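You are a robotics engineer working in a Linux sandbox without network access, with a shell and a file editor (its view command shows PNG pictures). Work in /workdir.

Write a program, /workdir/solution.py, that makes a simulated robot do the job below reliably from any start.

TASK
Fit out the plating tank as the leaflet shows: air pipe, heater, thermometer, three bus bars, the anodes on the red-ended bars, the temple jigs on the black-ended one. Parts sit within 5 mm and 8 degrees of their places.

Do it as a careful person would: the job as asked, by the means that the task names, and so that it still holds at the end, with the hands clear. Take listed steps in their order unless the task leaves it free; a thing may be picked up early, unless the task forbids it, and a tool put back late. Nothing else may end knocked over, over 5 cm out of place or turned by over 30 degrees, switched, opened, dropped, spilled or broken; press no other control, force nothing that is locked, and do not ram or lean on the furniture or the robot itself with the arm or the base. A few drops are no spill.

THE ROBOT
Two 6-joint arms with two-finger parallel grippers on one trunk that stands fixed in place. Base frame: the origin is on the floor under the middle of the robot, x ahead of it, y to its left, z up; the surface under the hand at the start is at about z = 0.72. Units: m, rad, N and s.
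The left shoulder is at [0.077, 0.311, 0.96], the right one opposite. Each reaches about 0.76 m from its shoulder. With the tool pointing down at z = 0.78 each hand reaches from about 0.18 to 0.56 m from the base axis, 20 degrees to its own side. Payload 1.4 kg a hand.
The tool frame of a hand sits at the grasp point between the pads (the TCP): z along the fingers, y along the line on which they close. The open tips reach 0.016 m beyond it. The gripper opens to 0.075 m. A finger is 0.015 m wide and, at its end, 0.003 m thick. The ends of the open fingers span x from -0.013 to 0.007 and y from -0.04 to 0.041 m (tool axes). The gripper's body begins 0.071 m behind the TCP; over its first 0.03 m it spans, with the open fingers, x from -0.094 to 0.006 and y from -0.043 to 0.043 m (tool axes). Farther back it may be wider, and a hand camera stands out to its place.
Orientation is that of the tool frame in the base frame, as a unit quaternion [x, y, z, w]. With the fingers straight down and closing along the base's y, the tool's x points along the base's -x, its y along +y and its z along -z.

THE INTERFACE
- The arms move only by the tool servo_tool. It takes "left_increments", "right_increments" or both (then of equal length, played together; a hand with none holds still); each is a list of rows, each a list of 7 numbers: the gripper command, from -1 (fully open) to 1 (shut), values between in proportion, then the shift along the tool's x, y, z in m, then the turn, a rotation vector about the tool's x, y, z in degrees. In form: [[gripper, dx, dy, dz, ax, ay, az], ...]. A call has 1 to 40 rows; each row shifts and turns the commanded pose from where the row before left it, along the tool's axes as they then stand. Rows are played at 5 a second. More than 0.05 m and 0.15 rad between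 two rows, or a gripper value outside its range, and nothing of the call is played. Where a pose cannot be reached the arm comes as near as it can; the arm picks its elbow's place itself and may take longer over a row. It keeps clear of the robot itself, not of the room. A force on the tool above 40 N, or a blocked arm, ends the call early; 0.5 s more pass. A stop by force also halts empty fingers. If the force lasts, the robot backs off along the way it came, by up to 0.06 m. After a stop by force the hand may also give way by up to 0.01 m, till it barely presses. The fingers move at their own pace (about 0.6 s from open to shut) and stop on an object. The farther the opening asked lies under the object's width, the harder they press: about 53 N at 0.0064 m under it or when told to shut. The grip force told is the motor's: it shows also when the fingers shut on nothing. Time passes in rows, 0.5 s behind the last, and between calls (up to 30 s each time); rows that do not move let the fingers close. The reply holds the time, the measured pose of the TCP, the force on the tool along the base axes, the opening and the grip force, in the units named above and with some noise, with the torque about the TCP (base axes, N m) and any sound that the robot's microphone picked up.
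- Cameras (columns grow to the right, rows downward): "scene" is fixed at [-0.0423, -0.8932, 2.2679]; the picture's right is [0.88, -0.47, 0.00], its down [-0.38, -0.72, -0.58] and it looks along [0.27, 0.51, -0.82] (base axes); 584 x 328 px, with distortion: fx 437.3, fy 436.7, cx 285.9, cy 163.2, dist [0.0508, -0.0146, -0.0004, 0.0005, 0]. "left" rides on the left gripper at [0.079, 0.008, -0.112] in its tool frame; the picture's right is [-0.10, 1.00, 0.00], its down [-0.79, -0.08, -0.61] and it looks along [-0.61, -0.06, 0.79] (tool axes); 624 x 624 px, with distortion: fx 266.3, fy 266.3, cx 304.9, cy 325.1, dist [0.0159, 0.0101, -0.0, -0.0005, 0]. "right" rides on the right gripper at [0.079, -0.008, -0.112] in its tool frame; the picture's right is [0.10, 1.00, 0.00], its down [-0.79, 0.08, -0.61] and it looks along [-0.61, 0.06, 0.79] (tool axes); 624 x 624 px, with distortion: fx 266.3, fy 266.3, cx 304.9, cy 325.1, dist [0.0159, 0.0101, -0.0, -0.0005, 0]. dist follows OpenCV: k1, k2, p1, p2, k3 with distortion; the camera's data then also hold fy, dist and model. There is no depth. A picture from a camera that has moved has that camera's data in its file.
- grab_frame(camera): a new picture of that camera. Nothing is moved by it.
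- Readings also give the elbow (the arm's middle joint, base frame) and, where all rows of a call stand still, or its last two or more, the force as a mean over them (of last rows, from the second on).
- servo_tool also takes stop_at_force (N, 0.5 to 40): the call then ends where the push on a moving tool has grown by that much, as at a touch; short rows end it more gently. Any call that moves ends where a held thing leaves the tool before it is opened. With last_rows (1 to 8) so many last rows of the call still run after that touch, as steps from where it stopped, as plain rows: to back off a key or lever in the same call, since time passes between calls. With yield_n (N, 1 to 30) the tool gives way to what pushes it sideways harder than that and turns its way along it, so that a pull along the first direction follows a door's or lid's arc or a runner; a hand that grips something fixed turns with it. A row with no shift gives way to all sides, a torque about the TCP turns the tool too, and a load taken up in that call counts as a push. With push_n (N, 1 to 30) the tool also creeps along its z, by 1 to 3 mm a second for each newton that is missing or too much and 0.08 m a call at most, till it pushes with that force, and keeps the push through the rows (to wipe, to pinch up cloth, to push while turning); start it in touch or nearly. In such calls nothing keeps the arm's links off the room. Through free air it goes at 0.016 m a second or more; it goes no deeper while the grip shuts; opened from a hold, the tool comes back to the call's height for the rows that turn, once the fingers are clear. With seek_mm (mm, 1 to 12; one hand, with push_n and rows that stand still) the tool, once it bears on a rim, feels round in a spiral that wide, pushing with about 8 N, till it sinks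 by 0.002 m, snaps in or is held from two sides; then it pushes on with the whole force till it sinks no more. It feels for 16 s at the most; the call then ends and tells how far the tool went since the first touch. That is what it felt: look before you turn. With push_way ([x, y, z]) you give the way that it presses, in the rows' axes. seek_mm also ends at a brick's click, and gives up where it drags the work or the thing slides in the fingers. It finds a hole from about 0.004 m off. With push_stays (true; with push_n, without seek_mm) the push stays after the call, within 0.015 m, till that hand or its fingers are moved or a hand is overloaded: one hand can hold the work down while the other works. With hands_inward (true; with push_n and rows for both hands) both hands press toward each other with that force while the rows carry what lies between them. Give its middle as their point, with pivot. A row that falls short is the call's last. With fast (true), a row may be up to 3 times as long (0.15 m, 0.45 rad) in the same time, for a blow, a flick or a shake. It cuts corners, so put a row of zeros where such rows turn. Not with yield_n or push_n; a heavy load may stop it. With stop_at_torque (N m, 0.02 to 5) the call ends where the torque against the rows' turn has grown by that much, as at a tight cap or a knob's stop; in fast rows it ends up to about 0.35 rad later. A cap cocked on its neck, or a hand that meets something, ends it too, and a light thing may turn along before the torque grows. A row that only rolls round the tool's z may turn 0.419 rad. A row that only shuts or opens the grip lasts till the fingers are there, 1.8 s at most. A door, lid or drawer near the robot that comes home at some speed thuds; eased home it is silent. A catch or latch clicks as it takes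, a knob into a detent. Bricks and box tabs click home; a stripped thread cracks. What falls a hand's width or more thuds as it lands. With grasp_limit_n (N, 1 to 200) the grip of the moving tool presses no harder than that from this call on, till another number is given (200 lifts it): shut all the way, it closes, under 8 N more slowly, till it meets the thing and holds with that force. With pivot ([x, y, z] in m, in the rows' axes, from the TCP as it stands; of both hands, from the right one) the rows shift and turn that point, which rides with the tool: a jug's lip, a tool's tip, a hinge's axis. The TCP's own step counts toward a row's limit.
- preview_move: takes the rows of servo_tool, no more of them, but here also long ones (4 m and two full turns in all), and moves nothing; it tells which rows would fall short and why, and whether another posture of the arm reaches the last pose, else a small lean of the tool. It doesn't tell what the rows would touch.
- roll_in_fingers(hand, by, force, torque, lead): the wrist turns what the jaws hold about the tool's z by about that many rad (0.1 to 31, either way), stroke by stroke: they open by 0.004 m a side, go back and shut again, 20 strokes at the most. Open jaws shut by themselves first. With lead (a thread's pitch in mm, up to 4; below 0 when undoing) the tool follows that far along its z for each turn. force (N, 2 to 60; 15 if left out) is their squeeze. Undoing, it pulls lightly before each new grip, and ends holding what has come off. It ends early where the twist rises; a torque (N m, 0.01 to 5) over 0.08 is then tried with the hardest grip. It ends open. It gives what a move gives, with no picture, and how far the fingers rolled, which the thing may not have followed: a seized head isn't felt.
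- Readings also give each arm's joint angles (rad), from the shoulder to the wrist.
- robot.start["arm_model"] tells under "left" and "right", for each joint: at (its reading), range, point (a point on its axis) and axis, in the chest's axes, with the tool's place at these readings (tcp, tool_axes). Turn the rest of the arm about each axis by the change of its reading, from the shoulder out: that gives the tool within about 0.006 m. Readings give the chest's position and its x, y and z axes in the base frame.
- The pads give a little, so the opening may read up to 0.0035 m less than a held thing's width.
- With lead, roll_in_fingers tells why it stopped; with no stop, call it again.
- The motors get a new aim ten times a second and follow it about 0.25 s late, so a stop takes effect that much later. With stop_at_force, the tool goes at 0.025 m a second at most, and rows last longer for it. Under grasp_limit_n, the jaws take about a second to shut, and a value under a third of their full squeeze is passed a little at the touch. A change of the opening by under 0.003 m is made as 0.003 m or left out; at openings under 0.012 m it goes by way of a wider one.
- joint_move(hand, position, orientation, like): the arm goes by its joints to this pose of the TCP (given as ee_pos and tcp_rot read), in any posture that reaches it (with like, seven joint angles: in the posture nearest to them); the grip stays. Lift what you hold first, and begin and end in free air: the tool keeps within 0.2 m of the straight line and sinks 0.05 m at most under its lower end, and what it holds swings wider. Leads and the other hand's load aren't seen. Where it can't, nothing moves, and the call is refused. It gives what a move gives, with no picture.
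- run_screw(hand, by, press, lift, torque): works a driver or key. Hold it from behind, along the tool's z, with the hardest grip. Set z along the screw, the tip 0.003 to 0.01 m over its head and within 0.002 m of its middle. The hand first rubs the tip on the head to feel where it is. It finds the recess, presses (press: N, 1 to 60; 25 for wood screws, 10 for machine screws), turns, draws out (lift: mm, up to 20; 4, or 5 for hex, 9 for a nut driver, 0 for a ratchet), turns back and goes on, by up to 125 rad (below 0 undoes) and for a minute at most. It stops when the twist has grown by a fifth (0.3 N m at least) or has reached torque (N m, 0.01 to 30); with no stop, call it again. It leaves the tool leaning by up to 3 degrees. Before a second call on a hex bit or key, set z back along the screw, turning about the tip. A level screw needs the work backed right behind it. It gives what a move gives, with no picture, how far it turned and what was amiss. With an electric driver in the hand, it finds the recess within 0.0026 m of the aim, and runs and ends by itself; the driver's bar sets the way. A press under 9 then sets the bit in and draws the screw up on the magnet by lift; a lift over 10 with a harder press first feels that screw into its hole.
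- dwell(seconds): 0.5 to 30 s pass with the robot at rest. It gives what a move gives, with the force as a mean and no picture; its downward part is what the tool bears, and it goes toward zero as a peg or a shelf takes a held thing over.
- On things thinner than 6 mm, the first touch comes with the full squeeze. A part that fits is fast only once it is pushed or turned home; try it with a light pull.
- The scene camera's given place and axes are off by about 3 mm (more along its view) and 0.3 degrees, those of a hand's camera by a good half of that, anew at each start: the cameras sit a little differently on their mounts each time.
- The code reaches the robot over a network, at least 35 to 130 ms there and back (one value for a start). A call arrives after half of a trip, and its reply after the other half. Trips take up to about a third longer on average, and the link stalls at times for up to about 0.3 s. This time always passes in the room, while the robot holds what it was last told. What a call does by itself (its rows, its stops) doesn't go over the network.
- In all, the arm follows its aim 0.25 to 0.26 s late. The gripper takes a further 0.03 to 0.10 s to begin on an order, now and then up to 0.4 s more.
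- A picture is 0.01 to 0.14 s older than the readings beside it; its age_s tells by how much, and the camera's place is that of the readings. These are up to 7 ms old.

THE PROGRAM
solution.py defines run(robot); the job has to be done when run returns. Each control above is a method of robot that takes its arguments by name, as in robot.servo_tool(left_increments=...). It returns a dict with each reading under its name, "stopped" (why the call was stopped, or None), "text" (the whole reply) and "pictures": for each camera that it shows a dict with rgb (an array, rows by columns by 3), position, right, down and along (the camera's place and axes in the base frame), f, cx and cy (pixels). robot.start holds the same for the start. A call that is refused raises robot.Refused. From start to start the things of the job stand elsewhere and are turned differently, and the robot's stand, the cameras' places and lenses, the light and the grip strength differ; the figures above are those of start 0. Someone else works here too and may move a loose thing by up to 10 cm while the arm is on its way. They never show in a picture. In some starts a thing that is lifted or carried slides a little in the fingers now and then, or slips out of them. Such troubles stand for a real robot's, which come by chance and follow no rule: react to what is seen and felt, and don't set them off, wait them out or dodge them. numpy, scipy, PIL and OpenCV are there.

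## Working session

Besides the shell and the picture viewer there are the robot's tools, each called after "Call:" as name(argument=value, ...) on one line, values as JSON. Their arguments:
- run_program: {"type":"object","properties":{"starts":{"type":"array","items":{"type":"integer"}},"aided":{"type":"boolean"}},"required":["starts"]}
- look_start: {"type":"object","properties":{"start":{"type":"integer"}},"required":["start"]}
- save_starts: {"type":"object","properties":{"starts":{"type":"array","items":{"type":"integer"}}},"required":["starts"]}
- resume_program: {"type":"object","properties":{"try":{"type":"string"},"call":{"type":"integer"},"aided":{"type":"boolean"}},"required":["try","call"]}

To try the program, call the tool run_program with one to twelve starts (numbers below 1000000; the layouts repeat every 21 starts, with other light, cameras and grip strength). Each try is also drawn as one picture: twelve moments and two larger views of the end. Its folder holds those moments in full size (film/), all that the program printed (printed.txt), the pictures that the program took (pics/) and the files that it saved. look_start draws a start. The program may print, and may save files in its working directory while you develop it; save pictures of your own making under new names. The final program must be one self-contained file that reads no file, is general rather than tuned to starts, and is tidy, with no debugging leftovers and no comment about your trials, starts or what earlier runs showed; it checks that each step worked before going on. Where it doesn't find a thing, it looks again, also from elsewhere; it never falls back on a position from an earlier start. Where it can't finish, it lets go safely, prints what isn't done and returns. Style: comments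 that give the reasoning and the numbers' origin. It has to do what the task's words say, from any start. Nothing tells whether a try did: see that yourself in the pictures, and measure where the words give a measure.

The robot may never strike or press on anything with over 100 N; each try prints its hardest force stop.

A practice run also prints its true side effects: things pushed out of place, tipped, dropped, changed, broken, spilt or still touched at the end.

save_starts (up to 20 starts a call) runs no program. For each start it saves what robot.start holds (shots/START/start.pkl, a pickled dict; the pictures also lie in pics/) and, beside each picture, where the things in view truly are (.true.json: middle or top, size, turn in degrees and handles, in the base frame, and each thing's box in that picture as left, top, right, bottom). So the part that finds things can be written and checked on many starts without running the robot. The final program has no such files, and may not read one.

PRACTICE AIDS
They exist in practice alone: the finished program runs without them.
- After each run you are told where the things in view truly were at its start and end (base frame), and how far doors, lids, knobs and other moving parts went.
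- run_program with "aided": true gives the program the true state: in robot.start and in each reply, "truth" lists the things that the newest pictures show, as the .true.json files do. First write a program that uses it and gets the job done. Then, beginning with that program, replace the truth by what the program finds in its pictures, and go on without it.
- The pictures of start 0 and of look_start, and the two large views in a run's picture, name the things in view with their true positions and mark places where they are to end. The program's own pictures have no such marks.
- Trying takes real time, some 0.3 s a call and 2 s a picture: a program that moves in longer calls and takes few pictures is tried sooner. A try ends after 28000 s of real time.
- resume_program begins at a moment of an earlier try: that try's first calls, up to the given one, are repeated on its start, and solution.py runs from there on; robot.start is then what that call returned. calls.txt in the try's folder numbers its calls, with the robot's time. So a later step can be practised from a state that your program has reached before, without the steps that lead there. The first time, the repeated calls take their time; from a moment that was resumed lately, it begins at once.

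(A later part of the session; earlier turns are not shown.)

```bash
cd /workdir && cat src/30_vision.py src/40_linkage.py src/50_belief.py
```

```text
# --------------------------------------------------------------------- vision

BINS = 12  # edge directions, 15 degrees apart


def camera_pose(picture):
    axes = np.array([picture["right"], picture["down"], picture["along"]], float).T
    return pose(Rotation.from_matrix(axes).as_matrix(), picture["position"])


class View:
    """One undistorted picture with its edge points and the pose of its camera."""

    def __init__(self, picture):
        rgb = picture["rgb"]
        self.height, self.width = rgb.shape[:2]
        self.f = np.array([picture["f"], picture.get("fy", picture["f"])])
        self.c = np.array([picture["cx"], picture["cy"]])
        K = np.array([[self.f[0], 0, self.c[0]], [0, self.f[1], self.c[1]], [0, 0, 1]])
        mx, my = cv2.initUndistortRectifyMap(K, np.array(picture.get("dist", np.zeros(5)), float),
                                             None, K, (self.width, self.height), cv2.CV_32FC1)
        self.rgb = cv2.remap(rgb.astype(np.float32), mx, my, cv2.INTER_CUBIC,
                             borderMode=cv2.BORDER_REPLICATE).clip(1, 255)
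        self.usable = (mx > 3) & (my > 3) & (mx < self.width - 4) & (my < self.height - 4)
        self.pose = camera_pose(picture)
        self._find_edges()
        self._gaps, self._maps = None, {}

    def _find_edges(self):
        # The square root evens out the contrast of dark and bright things. Colour is
        # grainier than brightness, so it is smoothed more and counts for less.
        root = np.sqrt(self.rgb)
        grey = root @ np.float32([0.3, 0.55, 0.15])
        layers = [(grey, 0.8), (0.7 * (root[..., 0] - root[..., 1]), 1.1),
                  (0.5 * (root[..., 2] - grey), 1.1)]
        xx = yy = xy = 0
        for layer, sigma in layers:
            layer = cv2.GaussianBlur(layer, (0, 0), sigma)
            gx, gy = cv2.Scharr(layer, -1, 1, 0) / 32, cv2.Scharr(layer, -1, 0, 1) / 32
            xx, yy, xy = xx + gx * gx, yy + gy * gy, xy + gx * gy
        power = np.sqrt((xx + yy + np.hypot(xx - yy, 2 * xy)) / 2)
        angle = np.arctan2(2 * cv2.blur(xy, (3, 3)), cv2.blur(xx - yy, (3, 3))) / 2
        nx, ny = np.cos(angle), np.sin(angle)
        x, y = np.meshgrid(np.arange(self.width, dtype=np.float32), np.arange(self.height, dtype=np.float32))
        ahead, behind = (cv2.remap(power, x + s * nx, y + s * ny, cv2.INTER_CUBIC) for s in (1, -1))
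        floor = max(2.8 * np.median(power), 0.05)  # most pixels show grain alone
        peak = (power > ahead) & (power >= behind) & (power > floor) & self.usable
        off = 0.5 * (behind - ahead)[peak] / (behind + ahead - 2 * power)[peak]
        self.edge_xy = np.c_[x[peak] + off * nx[peak], y[peak] + off * ny[peak]]
        self.edge_angle = angle[peak]
        self.edge_weight = np.minimum(power[peak] / (3 * floor), 1)
        self.tree = cKDTree(self._key(self.edge_xy, self.edge_angle))

    @staticmethod
    def _key(xy, angle):
        """Place and direction as one point, so that 15 degrees count as 2.5 pixels."""
        return np.c_[xy, 5 * np.cos(2 * angle), 5 * np.sin(2 * angle)]

    def match(self, xy, normal, within):
        """For each model point: way to the nearest like edge along the normal, and its weight."""
        angle = np.arctan2(normal[:, 1], normal[:, 0])
        gap, i = self.tree.query(self._key(xy, angle), distance_upper_bound=within + 3)
        i = np.where(np.isfinite(gap), i, 0)
        good = np.isfinite(gap) & (np.cos(2 * (self.edge_angle[i] - angle)) > 0.72)
        return ((self.edge_xy[i] - xy) * normal).sum(1), good * self.edge_weight[i]

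    def response(self, sigma):
        """Per direction, how near an edge is, less the local mean so that clutter earns nothing."""
        if self._gaps is None:
            x, y = np.round(self.edge_xy).astype(int).T
            self._gaps = []
            for k in range(BINS):
                near = (np.cos(2 * (self.edge_angle - k * np.pi / BINS)) > 0.88) & (self.edge_weight > 0.45)
                free = np.ones((self.height, self.width), np.uint8)
                free[y[near], x[near]] = 0
                self._gaps.append(np.minimum(cv2.distanceTransform(free, cv2.DIST_L2, 3), 99))
        if sigma not in self._maps:
            maps = [np.exp(np.float32(-0.5 / sigma ** 2) * gap * gap) for gap in self._gaps]
            self._maps[sigma] = np.array([(m - cv2.blur(m, (41, 41))) * self.usable for m in maps])
        return self._maps[sigma]

    def pixels(self, camera_points):
        return camera_points[..., :2] / np.maximum(camera_points[..., 2:], 1e-3) * self.f + self.c

    def project(self, points):
        return self.pixels(apply(inv(self.pose), points))

    def inside(self, xy):
        x, y = np.round(xy.clip(-1, 9999)).astype(int).T
        within = (x >= 0) & (y >= 0) & (x < self.width) & (y < self.height)
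        return within & self.usable[y * within, x * within]

    def outline(self, samples):
        """Camera-frame points, their pixels and their normals, for samples (point, tangent, radius)."""
        to_camera = inv(self.pose)
        p, t = apply(to_camera, samples[:, :3]), samples[:, 3:6] @ to_camera[:3, :3].T
        p = p + samples[:, 6:7] * unit(np.cross(t, p))
        along = t[:, :2] * p[:, 2:] - p[:, :2] * t[:, 2:]
        return p, self.pixels(p), unit(along[:, ::-1] * [-1, 1])

    def visible(self, things, others=()):
        """The edge samples of the things (shape, pose) that this view shows, in the room's frame."""
        samples = np.vstack([moved(shape.samples, M) for shape, M in things])
        p, xy, _ = self.outline(samples)
        tangent = samples[:, 3:6] @ self.pose[:3, :3]
        slant = np.linalg.norm(np.cross(tangent, unit(p)), axis=1)
        # Samples crowd together on far or foreshortened edges: keep one per 2 pixels or so.
        spacing = 2.5 * MM * slant * self.f[0] / np.maximum(p[:, 2], 1e-3)
        keep = (p[:, 2] > 0.02) & self.inside(xy) & (np.arange(len(p)) * 0.618 % 1 < spacing / 2)
        samples, points = samples[keep], apply(self.pose, p[keep])
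        keep = ~self.hidden(points, things) & ~self.hidden(points, others, 0.5 * MM)
        return samples[keep]

    def hidden(self, points, things, grow=-0.25 * MM):
        hidden = np.zeros(len(points), bool)
        eye = self.pose[:3, 3]
        ways = unit(points - eye)
        for shape, M in things:
            centre = apply(M, shape.centre) - eye
            ahead = np.maximum(ways @ centre, 0)
            near = ~hidden & (centre @ centre - ahead ** 2 < shape.size ** 2)
            if near.any():
                hidden[near] = shape.hides(apply(inv(M), eye), apply(inv(M), points[near]), grow)
        return hidden

    def hits(self, samples):
        """For each sample, how surely an edge lies within about a pixel of it: 0 to 1."""
        _, xy, normal = self.outline(samples)
        gap, weight = self.match(xy, normal, 1.5)
        return np.exp(-0.5 * (gap / 0.8) ** 2) * (weight > 0)

    def slopes(self, samples, frame):
        """Pixels and normals of the samples, and their gain along the normal per small motion of frame."""
        p, xy, normal = self.outline(samples)
        to_frame = inv(frame) @ self.pose
        pull = np.c_[normal * self.f, -(normal * (xy - self.c)).sum(1)] / p[:, 2:] @ to_frame[:3, :3].T
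        return xy, normal, np.c_[pull, np.cross(apply(to_frame, p), pull)]

    def fit(self, groups, frames, spread, x, scale):
        """Move each frame so that its group of samples lies on edges.

        spread is the covariance of all the motions beforehand, x a guess at them that is good
        to scale pixels. Returns the motions, their covariance, and the moved groups."""
        prior, local = np.linalg.inv(spread), [moved(samples, inv(M)) for samples, M in zip(groups, frames)]
        for scale in [s for s in (6, 3, 1.5) if s < 2 * scale] + [0.7]:
            for _ in range(5):
                poses = frames @ screw(x.reshape(-1, 6))
                groups = [moved(samples, M) for samples, M in zip(local, poses)]
                xy, normal, J = zip(*map(self.slopes, groups, poses))
                (gap, weight), J = self.match(np.vstack(xy), np.vstack(normal), 2.5 * scale), block_diag(*J)
                # Neighbouring samples share their errors, so each counts for a fifth.
                weight = 0.2 * weight / (1 + (gap / scale) ** 2) ** 2 / scale ** 2
                information = J.T * weight @ J + prior
                step = np.linalg.solve(information, J.T @ (weight * gap) - prior @ x)
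                x = x + step
                if np.abs(J @ step).max() < 0.1 * scale:
                    break
        return x, np.linalg.inv(information), groups

    def guesses(self, samples, frame, spread, count, budget=6000, within=np.inf):
        """The likeliest motions of frame as (score, motion, pixels to which it is good).

        They come from a grid over 2.5 standard deviations, laid out along the motions
        that show most in the picture and as fine as the budget allows. within says to
        how many pixels the frame's place in the picture is known already."""
        J, root = self.slopes(samples, frame)[2], np.linalg.cholesky(spread)
        axes = root @ np.linalg.eigh(root.T @ J.T @ J @ root)[1]
        # A motion may show in a few edges alone, such as the ends of a bar: go by those.
        gains, step = 0.6 * np.percentile(np.abs(J @ axes), 96, axis=0) + 1e-9, 2.0
        ranges = 1 / np.hypot(1 / gains, 1 / within)
        if ranges.max() < 1.2:
            return [(0.0, np.zeros(6), 1.5)]
        while np.prod(2 * (2.5 * ranges // step) + 1) > 2 * budget:
            step *= 1.4
        grid = np.stack(np.meshgrid(*[np.arange(-n, n + 1) for n in 2.5 * ranges // step]), -1).reshape(-1, 6)
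        grid = grid[np.linalg.norm(grid * step / ranges, axis=1) < 2.7]
        motions = grid * step / gains @ axes.T
        scores = self.scores(moved(samples, inv(frame)), frame @ screw(motions), self.response(0.6 * step))
        return [(scores[i], motions[i], 0.7 * step) for i in best_apart(scores, grid, 2.5, count)]

    def fine_guesses(self, samples, frame, spread, within):
        """The same, with a finer grid round each coarse guess."""
        result = []
        for score, x, scale in self.guesses(samples, frame, spread, 4, within=within):
            if scale > 2:
                there = frame @ screw(x)
                score, more, scale = self.guesses(moved(samples, there @ inv(frame)), there, spread, 1,
                                                  3000, 0.8 * scale)[0]
                x = x + more
            result.append((x, scale))
        return result

    def scores(self, samples, poses, maps):
        """For many poses at once, how well a thing's samples meet edges."""
        samples = samples[::len(samples) // 200 + 1]
        p = self.outline(moved(samples, poses[len(poses) // 2]))[0]
        p = apply(inv(poses[len(poses) // 2]) @ self.pose, p)
        ends = np.vstack([p, p + MM * samples[:, 3:6]])
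        ends = np.c_[ends, np.ones(len(ends))].T.astype(np.float32)
        lens = np.array([[self.f[0], 0, self.c[0]], [0, self.f[1], self.c[1]], [0, 0, 1]]) @ inv(self.pose)[:3]
        result, n = [], len(p)
        for batch in np.array_split((lens @ poses).astype(np.float32), len(poses) // 500 + 1):
            x, y, z = (batch.reshape(-1, 4) @ ends).reshape(len(batch), 3, -1).transpose(1, 0, 2)
            x, y = x / z.clip(1e-3), y / z.clip(1e-3)
            k = np.rint(np.arctan2(x[:, n:] - x[:, :n], y[:, :n] - y[:, n:]) * (BINS / np.pi)).astype(int) % BINS
            x, y = (np.rint(a[:, :n].clip(0, size - 1)).astype(int) for a, size in ((x, self.width), (y, self.height)))
            result.append(maps[k, y, x].mean(1))
        return np.concatenate(result)

    def colours(self, points, others=()):
        """The colours at those of the points that can be seen."""
        xy = self.project(points)
        x, y = np.round(xy[self.inside(xy) & ~self.hidden(points, others)]).astype(int).T
        return self.rgb[y, x]


def moved(samples, M):
    return np.c_[apply(M, samples[:, :3]), samples[:, 3:6] @ M[:3, :3].T, samples[:, 6]]


def best_apart(scores, grid, gap, count):
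    """Indices of the best scores whose grid points lie at least gap apart."""
    scores, chosen = scores.copy(), []
    while len(chosen) < count and np.isfinite(scores.max()):
        chosen.append(int(scores.argmax()))
        scores[np.linalg.norm(grid - grid[chosen[-1]], axis=1) < gap] = -np.inf
    return chosen
# ----------------------------------------------------------------- kinematics

def tool_pose(reading, side):
    return pose(Rotation.from_quat(reading[side + "_tcp_rot"]).as_matrix(), reading[side + "_ee_pos"])


class Linkage:
    """One arm in closed form. Its angles are azimuth, three pitches (down is positive),
    wrist yaw and roll; all are zero with the arm stretched out straight ahead."""

    AXES = "zyyyzx"
    JOINTS = [0, 1, 3, 4, 5, 6]  # the third of the seven listed joints is rigid
    TOOL_AXES = np.array([[0, 0, 1.0], [0, 1, 0], [-1, 0, 0]])

    def __init__(self, start, side):
        model = {key: np.array(value) for key, value in start["arm_model"][side].items()}
        chest = np.array(start["chest position"])
        point, axis = model["point"][self.JOINTS] + chest, unit(model["axis"][self.JOINTS])
        tool = pose(Rotation.from_matrix(model["tool_axes"].T).as_matrix(), model["tcp"] + chest)
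        wrist = point[5] + axis[5] * ((point[4] - point[5]) @ axis[5])
        self.base = np.r_[point[0, :2], point[1, 2]]
        self.lengths = np.linalg.norm(np.diff([self.base, *point[1:4], wrist], axis=0), axis=1)
        self.wrist = apply(inv(tool), wrist)
        self.at_start = self.angles(tool)
        self.signs = np.sign((self.chain(self.at_start)[2] * axis).sum(1))
        self.zero = model["at"][self.JOINTS] - self.signs * self.at_start
        self.limits = np.sort((model["range"][self.JOINTS].T - self.zero) * self.signs, axis=0)

    def chain(self, q):
        """The tool's pose, and a point on each joint's axis with its direction."""
        R, p, points, axes = np.eye(3), self.base, [], []
        for angle, name, length in zip(q, self.AXES, [*self.lengths, 0, 0]):
            k = "xyz".index(name)
            points.append(p)
            axes.append(R[:, k])
            R = R @ rot(np.eye(3)[k] * angle)
            p = p + length * R[:, 0]
        R = R @ self.TOOL_AXES
        return pose(R, p - R @ self.wrist), np.array(points), np.array(axes)

    def tool(self, q):
        return self.chain(q)[0]

    def jacobian(self, q):
        """Shift and turn of the tool, in base axes, for each joint."""
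        tool, points, axes = self.chain(q)
        return np.vstack([np.cross(axes, tool[:3, 3] - points).T, axes.T])

    def solve(self, tools):
        """Elbow-up angles for one pose or many, and the length left before the arm is straight."""
        offset, upper, fore, link = self.lengths
        R = tools[..., :3, :3]
        x, y, z = np.moveaxis(tools[..., :3, 3] + R @ self.wrist - self.base, -1, 0)
        azimuth = np.arctan2(y, x)
        c, s = np.cos(azimuth), np.sin(azimuth)
        along = R[..., 2]
        out, across = along[..., 0] * c + along[..., 1] * s, along[..., 1] * c - along[..., 0] * s
        pitch, yaw = np.arctan2(-along[..., 2], out), np.arcsin(across.clip(-1, 1))
        yaw_axis = np.stack([np.sin(pitch) * c, np.sin(pitch) * s, np.cos(pitch)], -1)
        roll = np.arctan2((R[..., 1] * yaw_axis).sum(-1), -(R[..., 0] * yaw_axis).sum(-1))
        r, z = np.hypot(x, y) - offset - link * np.cos(pitch), z + link * np.sin(pitch)
        span = np.hypot(r, z)
        elbow = np.arccos(((span ** 2 - upper ** 2 - fore ** 2) / (2 * upper * fore)).clip(-1, 1))
        shoulder = -np.arctan2(z, r) - np.arctan2(fore * np.sin(elbow), upper + fore * np.cos(elbow))
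        return np.stack([azimuth, shoulder, elbow, pitch - shoulder - elbow, yaw, roll], -1), upper + fore - span

    def angles(self, tools):
        return self.solve(tools)[0]

    def readings(self, q):
        """The seven joint readings that belong to these angles."""
        return np.insert(self.zero + self.signs * q, 2, 0.0)
# --------------------------------------------------------------------- belief
#
# The hands lie millimetres and degrees from where the motors say, and the fits are to a
# millimetre. So one Kalman filter holds all that is uncertain: each arm's errors, the
# camera mounts, and the pose of every thing relative to whatever carries it. A picture
# measures a thing relative to a camera and so corrects everything between the two.

class Belief:
    def __init__(self):
        self.cov, self.frames = np.zeros((0, 0)), []

    def enrol(self, frame, sigmas):
        first = len(self.cov)
        self.cov = block_diag(self.cov, np.diag(sigmas ** 2))
        self.frames.append(frame)
        return slice(first, len(self.cov))

    def spread(self, J):
        return J @ self.cov @ J.T

    def update(self, J, spread, change, narrowed):
        """Learn that J @ error, with covariance spread so far, is change with covariance narrowed."""
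        gain = np.linalg.solve(spread, J @ self.cov).T
        self.cov = self.cov - gain @ (spread - narrowed) @ gain.T
        self.cov = (self.cov + self.cov.T) / 2
        for frame in self.frames:
            frame.correct(gain[frame.slot] @ change)

    def fade(self, slot, keep, root):
        """Keep that share of what is known about these errors, and add fresh ones: root's columns."""
        scale = np.ones(len(self.cov))
        scale[slot] = keep
        self.cov = self.cov * scale * scale[:, None]
        self.cov[slot, slot] += root @ root.T

    def save(self):
        return self.cov, [(frame.parent, frame.value) for frame in self.frames]

    def restore(self, saved):
        self.cov = saved[0]
        for frame, (parent, value) in zip(self.frames, saved[1]):
            frame.parent, frame.value = parent, value


class Frame:
    """An uncertain pose (its value) relative to a parent frame, or to the base."""

    located = True

    def __init__(self, belief, parent, value, sigmas):
        self.belief, self.parent, self.value = belief, parent, value
        self.slot = belief.enrol(self, sigmas)

    @property
    def pose(self):
        return self.parent.pose @ self.value if self.parent else self.value

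    def jacobian(self):
        """How this frame moves in the base frame with each error that the belief holds."""
        J = self.parent.jacobian() if self.parent else np.zeros((6, len(self.belief.cov)))
        J[:, self.slot] = adjoint(self.pose)
        return J

    def relative_to(self, other):
        """The same, for its motion against another frame and in its own axes."""
        return adjoint(inv(self.pose)) @ (self.jacobian() - other.jacobian())

    def correct(self, error):
        self.value = self.value @ screw(error)

    def loosen(self, sigmas, axes=np.eye(4)):
        """It may have moved by so much along and about these axes, given in its own frame."""
        self.belief.fade(self.slot, 1, adjoint(axes) * sigmas)

    def assume(self, parent, value, sigmas):
        """Forget all about it and start from a guess."""
        self.parent, self.value = parent, value
        self.belief.fade(self.slot, 0, np.diag(sigmas))

    def hand_to(self, parent):
        """From now on it rides on another frame."""
        change = np.eye(len(self.belief.cov))
        change[self.slot] = self.relative_to(parent)
        self.belief.cov = self.belief.spread(change)
        self.parent, self.value = parent, inv(parent.pose) @ self.pose


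class Links(Frame):
    """The tool's pose as the links really stand. Its value is a list of joint errors (rad):
    fixed offsets, give under gravity, and play that changes as each joint moves.

    The figures are this type of arm's, from hand-camera pictures in many postures."""

    OFFSET = np.array([0.005, 0.006, 0.005, 0.04, 0.02, 0.05])
    GIVE = np.array([0, 1.2, 1.4, 5.3, 14.7, 0]) * 1e-3  # per N m
    GIVE_SPREAD = np.array([0.01, 0.3, 0.4, 1, 2.5, 4]) * 1e-3
    PLAY = np.array([0.003, 0.0022, 0.0015, 0.0025, 0.0025, 0.002])
    NOSE_UP = 0.95  # degrees: the readings allow for the mean sag

    def __init__(self, belief, linkage):
        shoulder = Frame(belief, None, pose(p=linkage.base) @ turn("y", -self.NOSE_UP), slack(1, 1, 1, 0.17, 0.17, 0.05))
        super().__init__(belief, shoulder, np.r_[np.zeros(6), self.GIVE, np.zeros(6)],
                         np.r_[self.OFFSET, self.GIVE_SPREAD, self.PLAY])
        self.linkage, self.q = linkage, linkage.at_start
        self._terms, self._cached = self.terms(self.q), (None, None, None)
        # The readings are true in position, despite the offsets, with the tool pointing
        # down in the middle of its range.
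        self.lever = linkage.jacobian(linkage.angles(hand_at((440, linkage.base[1] / MM, 850), 0, 0)))[:3]

    def terms(self, q):
        # Rough masses (kg) at elbow, wrist and gripper: their scale is part of the give.
        tool, points, axes = self.linkage.chain(q)
        torque = np.zeros(6)
        for place, mass, joints in ((points[2], 1.0, 2), (points[3], 0.6, 3), (points[4], 0.6, 4),
                                    (apply(tool, (-0.044, 0, -0.09)), 0.7, 6)):
            torque[:joints] += (np.cross(place - points, (0, 0, -9.8 * mass)) * axes).sum(1)[:joints]
        return np.hstack([np.eye(6), np.diag(torque), np.eye(6)])

    def read(self, q):
        """Take new motor angles. Play is taken up within about a degree of travel."""
        keep = np.exp(-np.abs(q - self.q) / 0.02)
        self.q, self._terms = q, self.terms(q)
        self.shake(keep)

    def shake(self, keep=0.0, size=1.0):
        self.value = np.r_[self.value[:12], keep * self.value[12:]]
        self.belief.fade(slice(self.slot.stop - 6, self.slot.stop), keep,
                         np.diag(size * self.PLAY * np.sqrt(1 - keep ** 2)))

    @property
    def root(self):
        """Takes the linkage's own base frame to the true one."""
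        return self.parent.pose @ pose(p=-self.linkage.base - self.lever @ self.value[:6])

    def chain(self):
        """The tool's true pose, and a point on each joint's axis with its direction."""
        if self._cached[0] is not self.value or self._cached[1] is not self.q:
            root, (tool, points, axes) = self.root, self.linkage.chain(self.q + self._terms @ self.value)
            self._cached = self.value, self.q, (root @ tool, apply(root, points), axes @ root[:3, :3].T)
        return self._cached[2]

    @property
    def pose(self):
        return self.chain()[0]

    def jacobian(self):
        _, points, axes = self.chain()
        J = self.parent.jacobian()
        J[:, self.slot] = np.c_[np.cross(points, axes), axes].T @ self._terms
        J[:3, self.slot.start:self.slot.start + 6] -= self.lever
        return J

    def correct(self, error):
        self.value = self.value + error

    def motors_for(self, tool):
        """The motor angles that put the links at this pose."""
        q = self.linkage.angles(inv(self.root) @ tool)
        return q - self.terms(q - self._terms @ self.value) @ self.value

    def margin(self, tools):
        """How far the poses are inside the arm's range. A degree at a joint counts as 3 mm."""
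        q, spare = self.linkage.solve(inv(self.root) @ tools)
        q = q - self.value[:6]
        room = np.minimum(q - self.linkage.limits[0], self.linkage.limits[1] - q).min(-1)
        return np.minimum(spare, 3 * MM * np.degrees(room))

    def nearest(self, q):
        """The nearest link angles that are 2 degrees inside the range, with the elbow still bent."""
        q = q + max(0, np.radians(12) - q[2]) * np.array([0, -0.5, 1, -0.5, 0, 0])  # this keeps the hand's place
        return q.clip(*self.linkage.limits + self.value[:6] + np.radians([[2], [-2]]))
```

```bash
cd /workdir && cat src/55_arm.py src/70_planner.py
```

```text
# ------------------------------------------------------------------- the arms

class Trouble(Exception):
    """A step did not go as planned."""


class Stuck(Exception):
    """Trying again would not help."""


def raised(M, height):
    return shift(z=height) @ M


def subdivide(poses, step):
    """The poses after the first, with more between them at most step mm or step / 4 degrees apart."""
    result = []
    for A, B in zip(poses, poses[1:]):
        count = int(max(distance(A, B) / MM, 4 * angle_between(A, B)) / step) + 1
        result += [between(A, B, k / count) for k in range(1, count + 1)]
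    return result


class Arm:
    """Moves one hand to true poses, as far as the belief knows the arm's errors.

    Three poses are kept in the motors' terms: where they read, where they are meant to
    read (the aim), and the command. The command leads each joint by what its friction
    will cost, and adds trims that are learnt from the misses."""

    DRAG = np.array([1.5, 4, 4, 10, 11, 9]) * 1e-3  # rad by which a joint trails a slow command
    FINGERTIPS = np.array([[0, 0, 8 * MM]])

    def __init__(self, robot, belief, side):
        self.robot, self.side = robot, side
        self.linkage = Linkage(robot.start, side)
        self.links = Links(belief, self.linkage)
        self.hand = Frame(belief, self.links, np.eye(4), slack(0.5, 0.5, 0.5, 0.2, 0.2, 0.2))
        self.read = self.aim = self.command = self.linkage.tool(self.linkage.at_start)
        self.mount = inv(self.read) @ camera_pose(robot.start["pictures"][side])
        self.camera = Frame(belief, self.hand, self.mount, slack(1.2, 1.2, 2, 0.2, 0.2, 0.2))
        self.lead, self.joint_trim, self.trim = np.zeros(6), np.zeros(6), np.zeros(3)
        self.grip, self.opening = -1.0, robot.start[side + "_grip_width"] / MM
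        self.in_step = False  # whether self.command is exactly the robot's own commanded pose
        self.held = self.first_hold = None  # the part in the hand, and its pose there when it was taken

    def shapes(self):
        """Hand and arm as they stand now."""
        _, points, axes = self.links.chain()
        limbs = [(LIMB, pose(np.c_[way, axes[1], np.cross(way, axes[1])], a))
                 for a, way in zip(points[1:3], unit(np.diff(points[1:4], axis=0)))]
        return hand_shapes(self.hand.pose, self.opening) + limbs

    def note(self, reply):
        self.read, self.opening = tool_pose(reply, self.side), reply[self.side + "_grip_width"] / MM
        self.links.read(self.linkage.angles(self.read))

    def wait(self, seconds=0.5):
        self.note(self.robot.dwell(seconds=seconds))

    def picture(self):
        self.wait()
        # A picture's pose has more digits than a reading, so it serves as the reading.
        view = View(self.robot.grab_frame(camera=self.side)["pictures"][self.side])
        self.read = view.pose @ inv(self.mount)
        self.links.read(self.linkage.angles(self.read))
        return view

    def get_in_step(self):
        """Stay where the hand is, by a move after which the commanded pose is known exactly."""
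        here = self.read
        self.note(self.robot.joint_move(hand=self.side, position=here[:3, 3].tolist(),
                                        orientation=Rotation.from_matrix(here[:3, :3]).as_quat().tolist(),
                                        like=self.linkage.readings(self.linkage.angles(here)).tolist()))
        self.aim, self.command, self.in_step = here, here, True

    def play(self, commands, pace, **options):
        """Command these poses in turn, at pace mm a row. False if the robot stopped short."""
        way = [self.command] + subdivide([self.command] + commands, pace)
        for first in range(0, len(way) - 1, 40):
            stretch = way[first:first + 41]
            steps = [inv(A) @ B for A, B in zip(stretch, stretch[1:])]
            rows = [[self.grip, *D[:3, 3].tolist(), *np.degrees(rotvec(D)).tolist()] for D in steps]
            reply = self.robot.servo_tool(**{self.side + "_increments": rows}, **options)
            self.note(reply)
            if reply["stopped"]:
                # The robot leaves its command on the way, as far along as the tool got, unless it says otherwise.
                on_the_way = min(stretch[:1] + subdivide(stretch, 1), key=lambda M: distance(M, self.read))
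                self.command = self.read if "now the measured" in reply["stopped"] else on_the_way
                self.aim, self.in_step = self.read, False
                return False
            self.command = stretch[-1]
        return True

    def aim_at(self, tool):
        """Make this true pose the aim, and return the command for it."""
        q = self.links.motors_for(tool @ inv(self.hand.value))
        self.lead = (self.lead + 4 * (q - self.linkage.angles(self.aim)) / self.DRAG).clip(-1, 1)
        self.aim = self.linkage.tool(q)
        return pose(p=self.trim) @ self.linkage.tool(q + self.lead * self.DRAG + self.joint_trim)

    def miss(self, points):
        """The way from where these points of the hand are to their aim."""
        return apply(self.aim, points) - apply(self.read, points)

    def trim_wrist(self, gain):
        """Take back a share of the last miss in direction, and return that miss (rad)."""
        miss = self.linkage.angles(self.aim) - self.links.q
        miss = np.array([miss[1:4].sum(), miss[4], miss[5]])  # the three pitches add up
        self.joint_trim[3:] += gain * miss.clip(-0.03, 0.03)
        return np.abs(miss).max()

    def go(self, tools, pace=30):
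        """Straight from pose to pose, through free air. What it falls short by is mostly sag, and starts the trims."""
        self.trim, self.joint_trim = np.zeros(3), np.zeros(6)
        if not self.play([self.aim_at(tool) for tool in tools], pace):
            raise Trouble("the %s arm was stopped on its way" % self.side)
        self.trim_wrist(0.8)

    def step_to(self, tool, points):
        """One short, slow step that takes back 0.4 of the last miss of these points.

        Each step scatters by about half a millimetre, so taking back more would only add noise."""
        self.trim = (self.trim + 0.4 * self.miss(points).mean(0).clip(-3 * MM, 3 * MM)).clip(-10 * MM, 10 * MM)
        return self.play([self.aim_at(tool)], 12, stop_at_force=40)

    def settle(self, tool, points, within):
        """In free air, turn the hand to this pose and bring these points to within so many mm."""
        for _ in range(5):
            self.step_to(tool, points)
            if self.trim_wrist(0.4) < 0.012 and np.linalg.norm(self.miss(points), axis=1).max() < within * MM:
                break

    def creep(self, start, end, points, step):
        """From one pose to the next in short steps. False, and no longer pressing, if the hand is held back."""
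        way, free = unit(apply(end, points).mean(0) - apply(start, points).mean(0)), self.trim
        for tool in subdivide([start, end], step):
            for again in range(4):
                moving = self.step_to(tool, points)
                lag = self.miss(points).mean(0) @ way
                # A sinking hand that is free hangs at or below its command, drag apart. One that
                # lags even at the second asking, 3.5 mm above it, is borne with about 10 N.
                bare = self.linkage.tool(self.linkage.angles(self.aim) + self.joint_trim)
                above = self.read[2, 3] - bare[2, 3] - self.trim[2]
                if not moving or (way[2] < -0.5 and again and lag > 2.5 * MM and above > 3.5 * MM):
                    self.trim, self.aim = free, self.read
                    self.play([self.aim_at(self.hand.pose)], 12)
                    return False
                if lag < 3 * MM:
                    break
            free = self.trim if lag < 1.5 * MM else free
        return True

    def open_to(self, width):
        """Set the fingers; 0 shuts them with full force."""
        self.grip = float(np.clip(1 - width / 37.5, -1, 1))
        self.play([self.command] * 2, 12)
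# ------------------------------------------------------------------- planning

# Which arm takes a part by which grip to which seat. For skew and lean, see Kind.
Plan = collections.namedtuple("Plan", "cost arm grip skew lean seat")


def poses_out(source, kind, seat):
    upright = source @ turn("x", -kind.hang)
    return [source] + [upright @ shift(u * np.sign(seat.u), v, height) for u, v, height, _ in kind.way_out]


def poses_in(seat, kind, lean):
    # A leaning bar cannot sink as far into its notches: 0.1 mm less a degree.
    poses = [seat.pose @ shift(u * np.sign(seat.u), v, height) for u, v, height, _ in kind.way_in]
    for stop, depth in enumerate(kind.pivots):
        short = max(0, 0.1 * lean - kind.way_in[stop][2])
        poses[stop] = poses[stop] @ shift(z=short - depth) @ turn("x", lean) @ shift(z=depth)
    return poses


class Planner:
    def __init__(self, scene):
        self.scene = scene

    def obstacles(self, without):
        return self.scene.shapes(without) + [(FURNITURE, np.eye(4))]

    def transfer(self, part, seat, source=None):
        """The best plan to take the part from source to the seat, or None. With no source it is in a hand."""
        kind, options = part.kind, []
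        if source is None:
            arms, grips, skews = [arm for arm in self.scene.arms if arm.held is part], inv(part.value)[None], (0,)
        else:
            arms, grips, skews = self.scene.arms, kind.grips, kind.skews
        tilts = np.degrees(np.arccos(-grips[:, 2, 2]))
        for arm, skew, lean in itertools.product(arms, skews, kind.leans):
            poses = [] if source is None else poses_out(source @ turn("x", skew), kind, part.seat)
            tools = np.array(poses + poses_in(seat, kind, lean))[:, None] @ grips
            margin = arm.links.margin(tools).min(0)
            wrist_yaw = np.degrees(np.abs(arm.linkage.angles(tools)[..., 4])).max(0)
            # Prefer a hand that is near upright, straight on its arm and well inside its range.
            costs = np.abs(tilts - 25) / 10 + wrist_yaw / 30 + (skew + lean) / 5 + ((0.035 - margin).clip(0) / 0.012) ** 2
            options += [(Plan(costs[i], arm, grips[i], skew, lean, seat), i, tools[-1, i])
                        for i in np.flatnonzero(margin > (2 * MM if source is None else 6 * MM))]
        obstacles, best = self.obstacles([part]), None

        def gap(tool):
            """The fingertips should keep 4 mm from things, the rest of the hand 12 mm."""
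            return min(3 * clearance(hand_shapes(tool, kind.opening)[1:], obstacles, 4 * MM),
                       clearance([(PALM, tool), (CAMERA, tool)], obstacles, 12 * MM))

        @functools.cache
        def gap_at_source(i, skew):
            return 12 * MM if source is None else gap(source @ turn("x", skew) @ grips[i])

        for plan, i, seated in sorted(options, key=lambda option: option[0].cost):
            if best and plan.cost > best.cost:
                break
            least = gap_at_source(i, plan.skew) > 0 and min(gap_at_source(i, plan.skew), gap(seated))
            plan = plan._replace(cost=plan.cost + (12 * MM - least) / (2 * MM))
            if least > 0 and (not best or plan.cost < best.cost):
                best = plan
        return best

    def route(self, arm, goal):
        """Tool poses from where the hand is to the goal: up by the shoulder, across by the joints, down."""
        start, root = arm.hand.pose, arm.links.root
        obstacles = self.obstacles([arm.held])
        obstacles += [s for other in self.scene.arms if other is not arm
                      for s in other.shapes() + [(CAMERA, other.hand.pose)]]

        def gap(tool):
            load = [(arm.held.shape, tool @ arm.held.value)] if arm.held else []
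            return clearance(hand_shapes(tool, arm.opening) + [(CAMERA, tool)] + load, obstacles, 25 * MM)

        def lifted(tool, height):
            q = arm.linkage.angles(inv(root) @ tool)
            angle = max(0, height - tool[2, 3]) / np.linalg.norm(tool[:2, 3] - root[:2, 3] - arm.linkage.base[:2])
            return arm.links.nearest(q + angle * np.array([0, -1, 0, 0.5, 0, 0]))

        best, ends = (-np.inf, None), [(tool, gap(tool)) for tool in (start, goal)]
        for height in (0, 0.94, 0.97, 1.0, 1.03, 1.06, 1.1):
            corners = [lifted(start, 0), lifted(start, height), lifted(goal, height), lifted(goal, 0)]
            way = [root @ arm.linkage.tool(a + (b - a) * share) for a, b in zip(corners, corners[1:])
                   for share in np.linspace(0, 1, int(np.abs(b - a).max() / 0.04) + 2)[1:] if (a != b).any()]
            way = way or [start]
            # The gap may be as narrow as it is at either end, and must widen from there.
            spare = min(gap(tool) - min(20 * MM, *(g + 0.15 * distance(tool, end) - MM for end, g in ends))
                        for tool in way)
            best = max(best, (spare, way), key=lambda option: option[0])
            if spare >= 0:
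                break
        if best[0] < -12 * MM:
            raise Trouble("no free way for the %s hand" % arm.side)
        return best[1]
```

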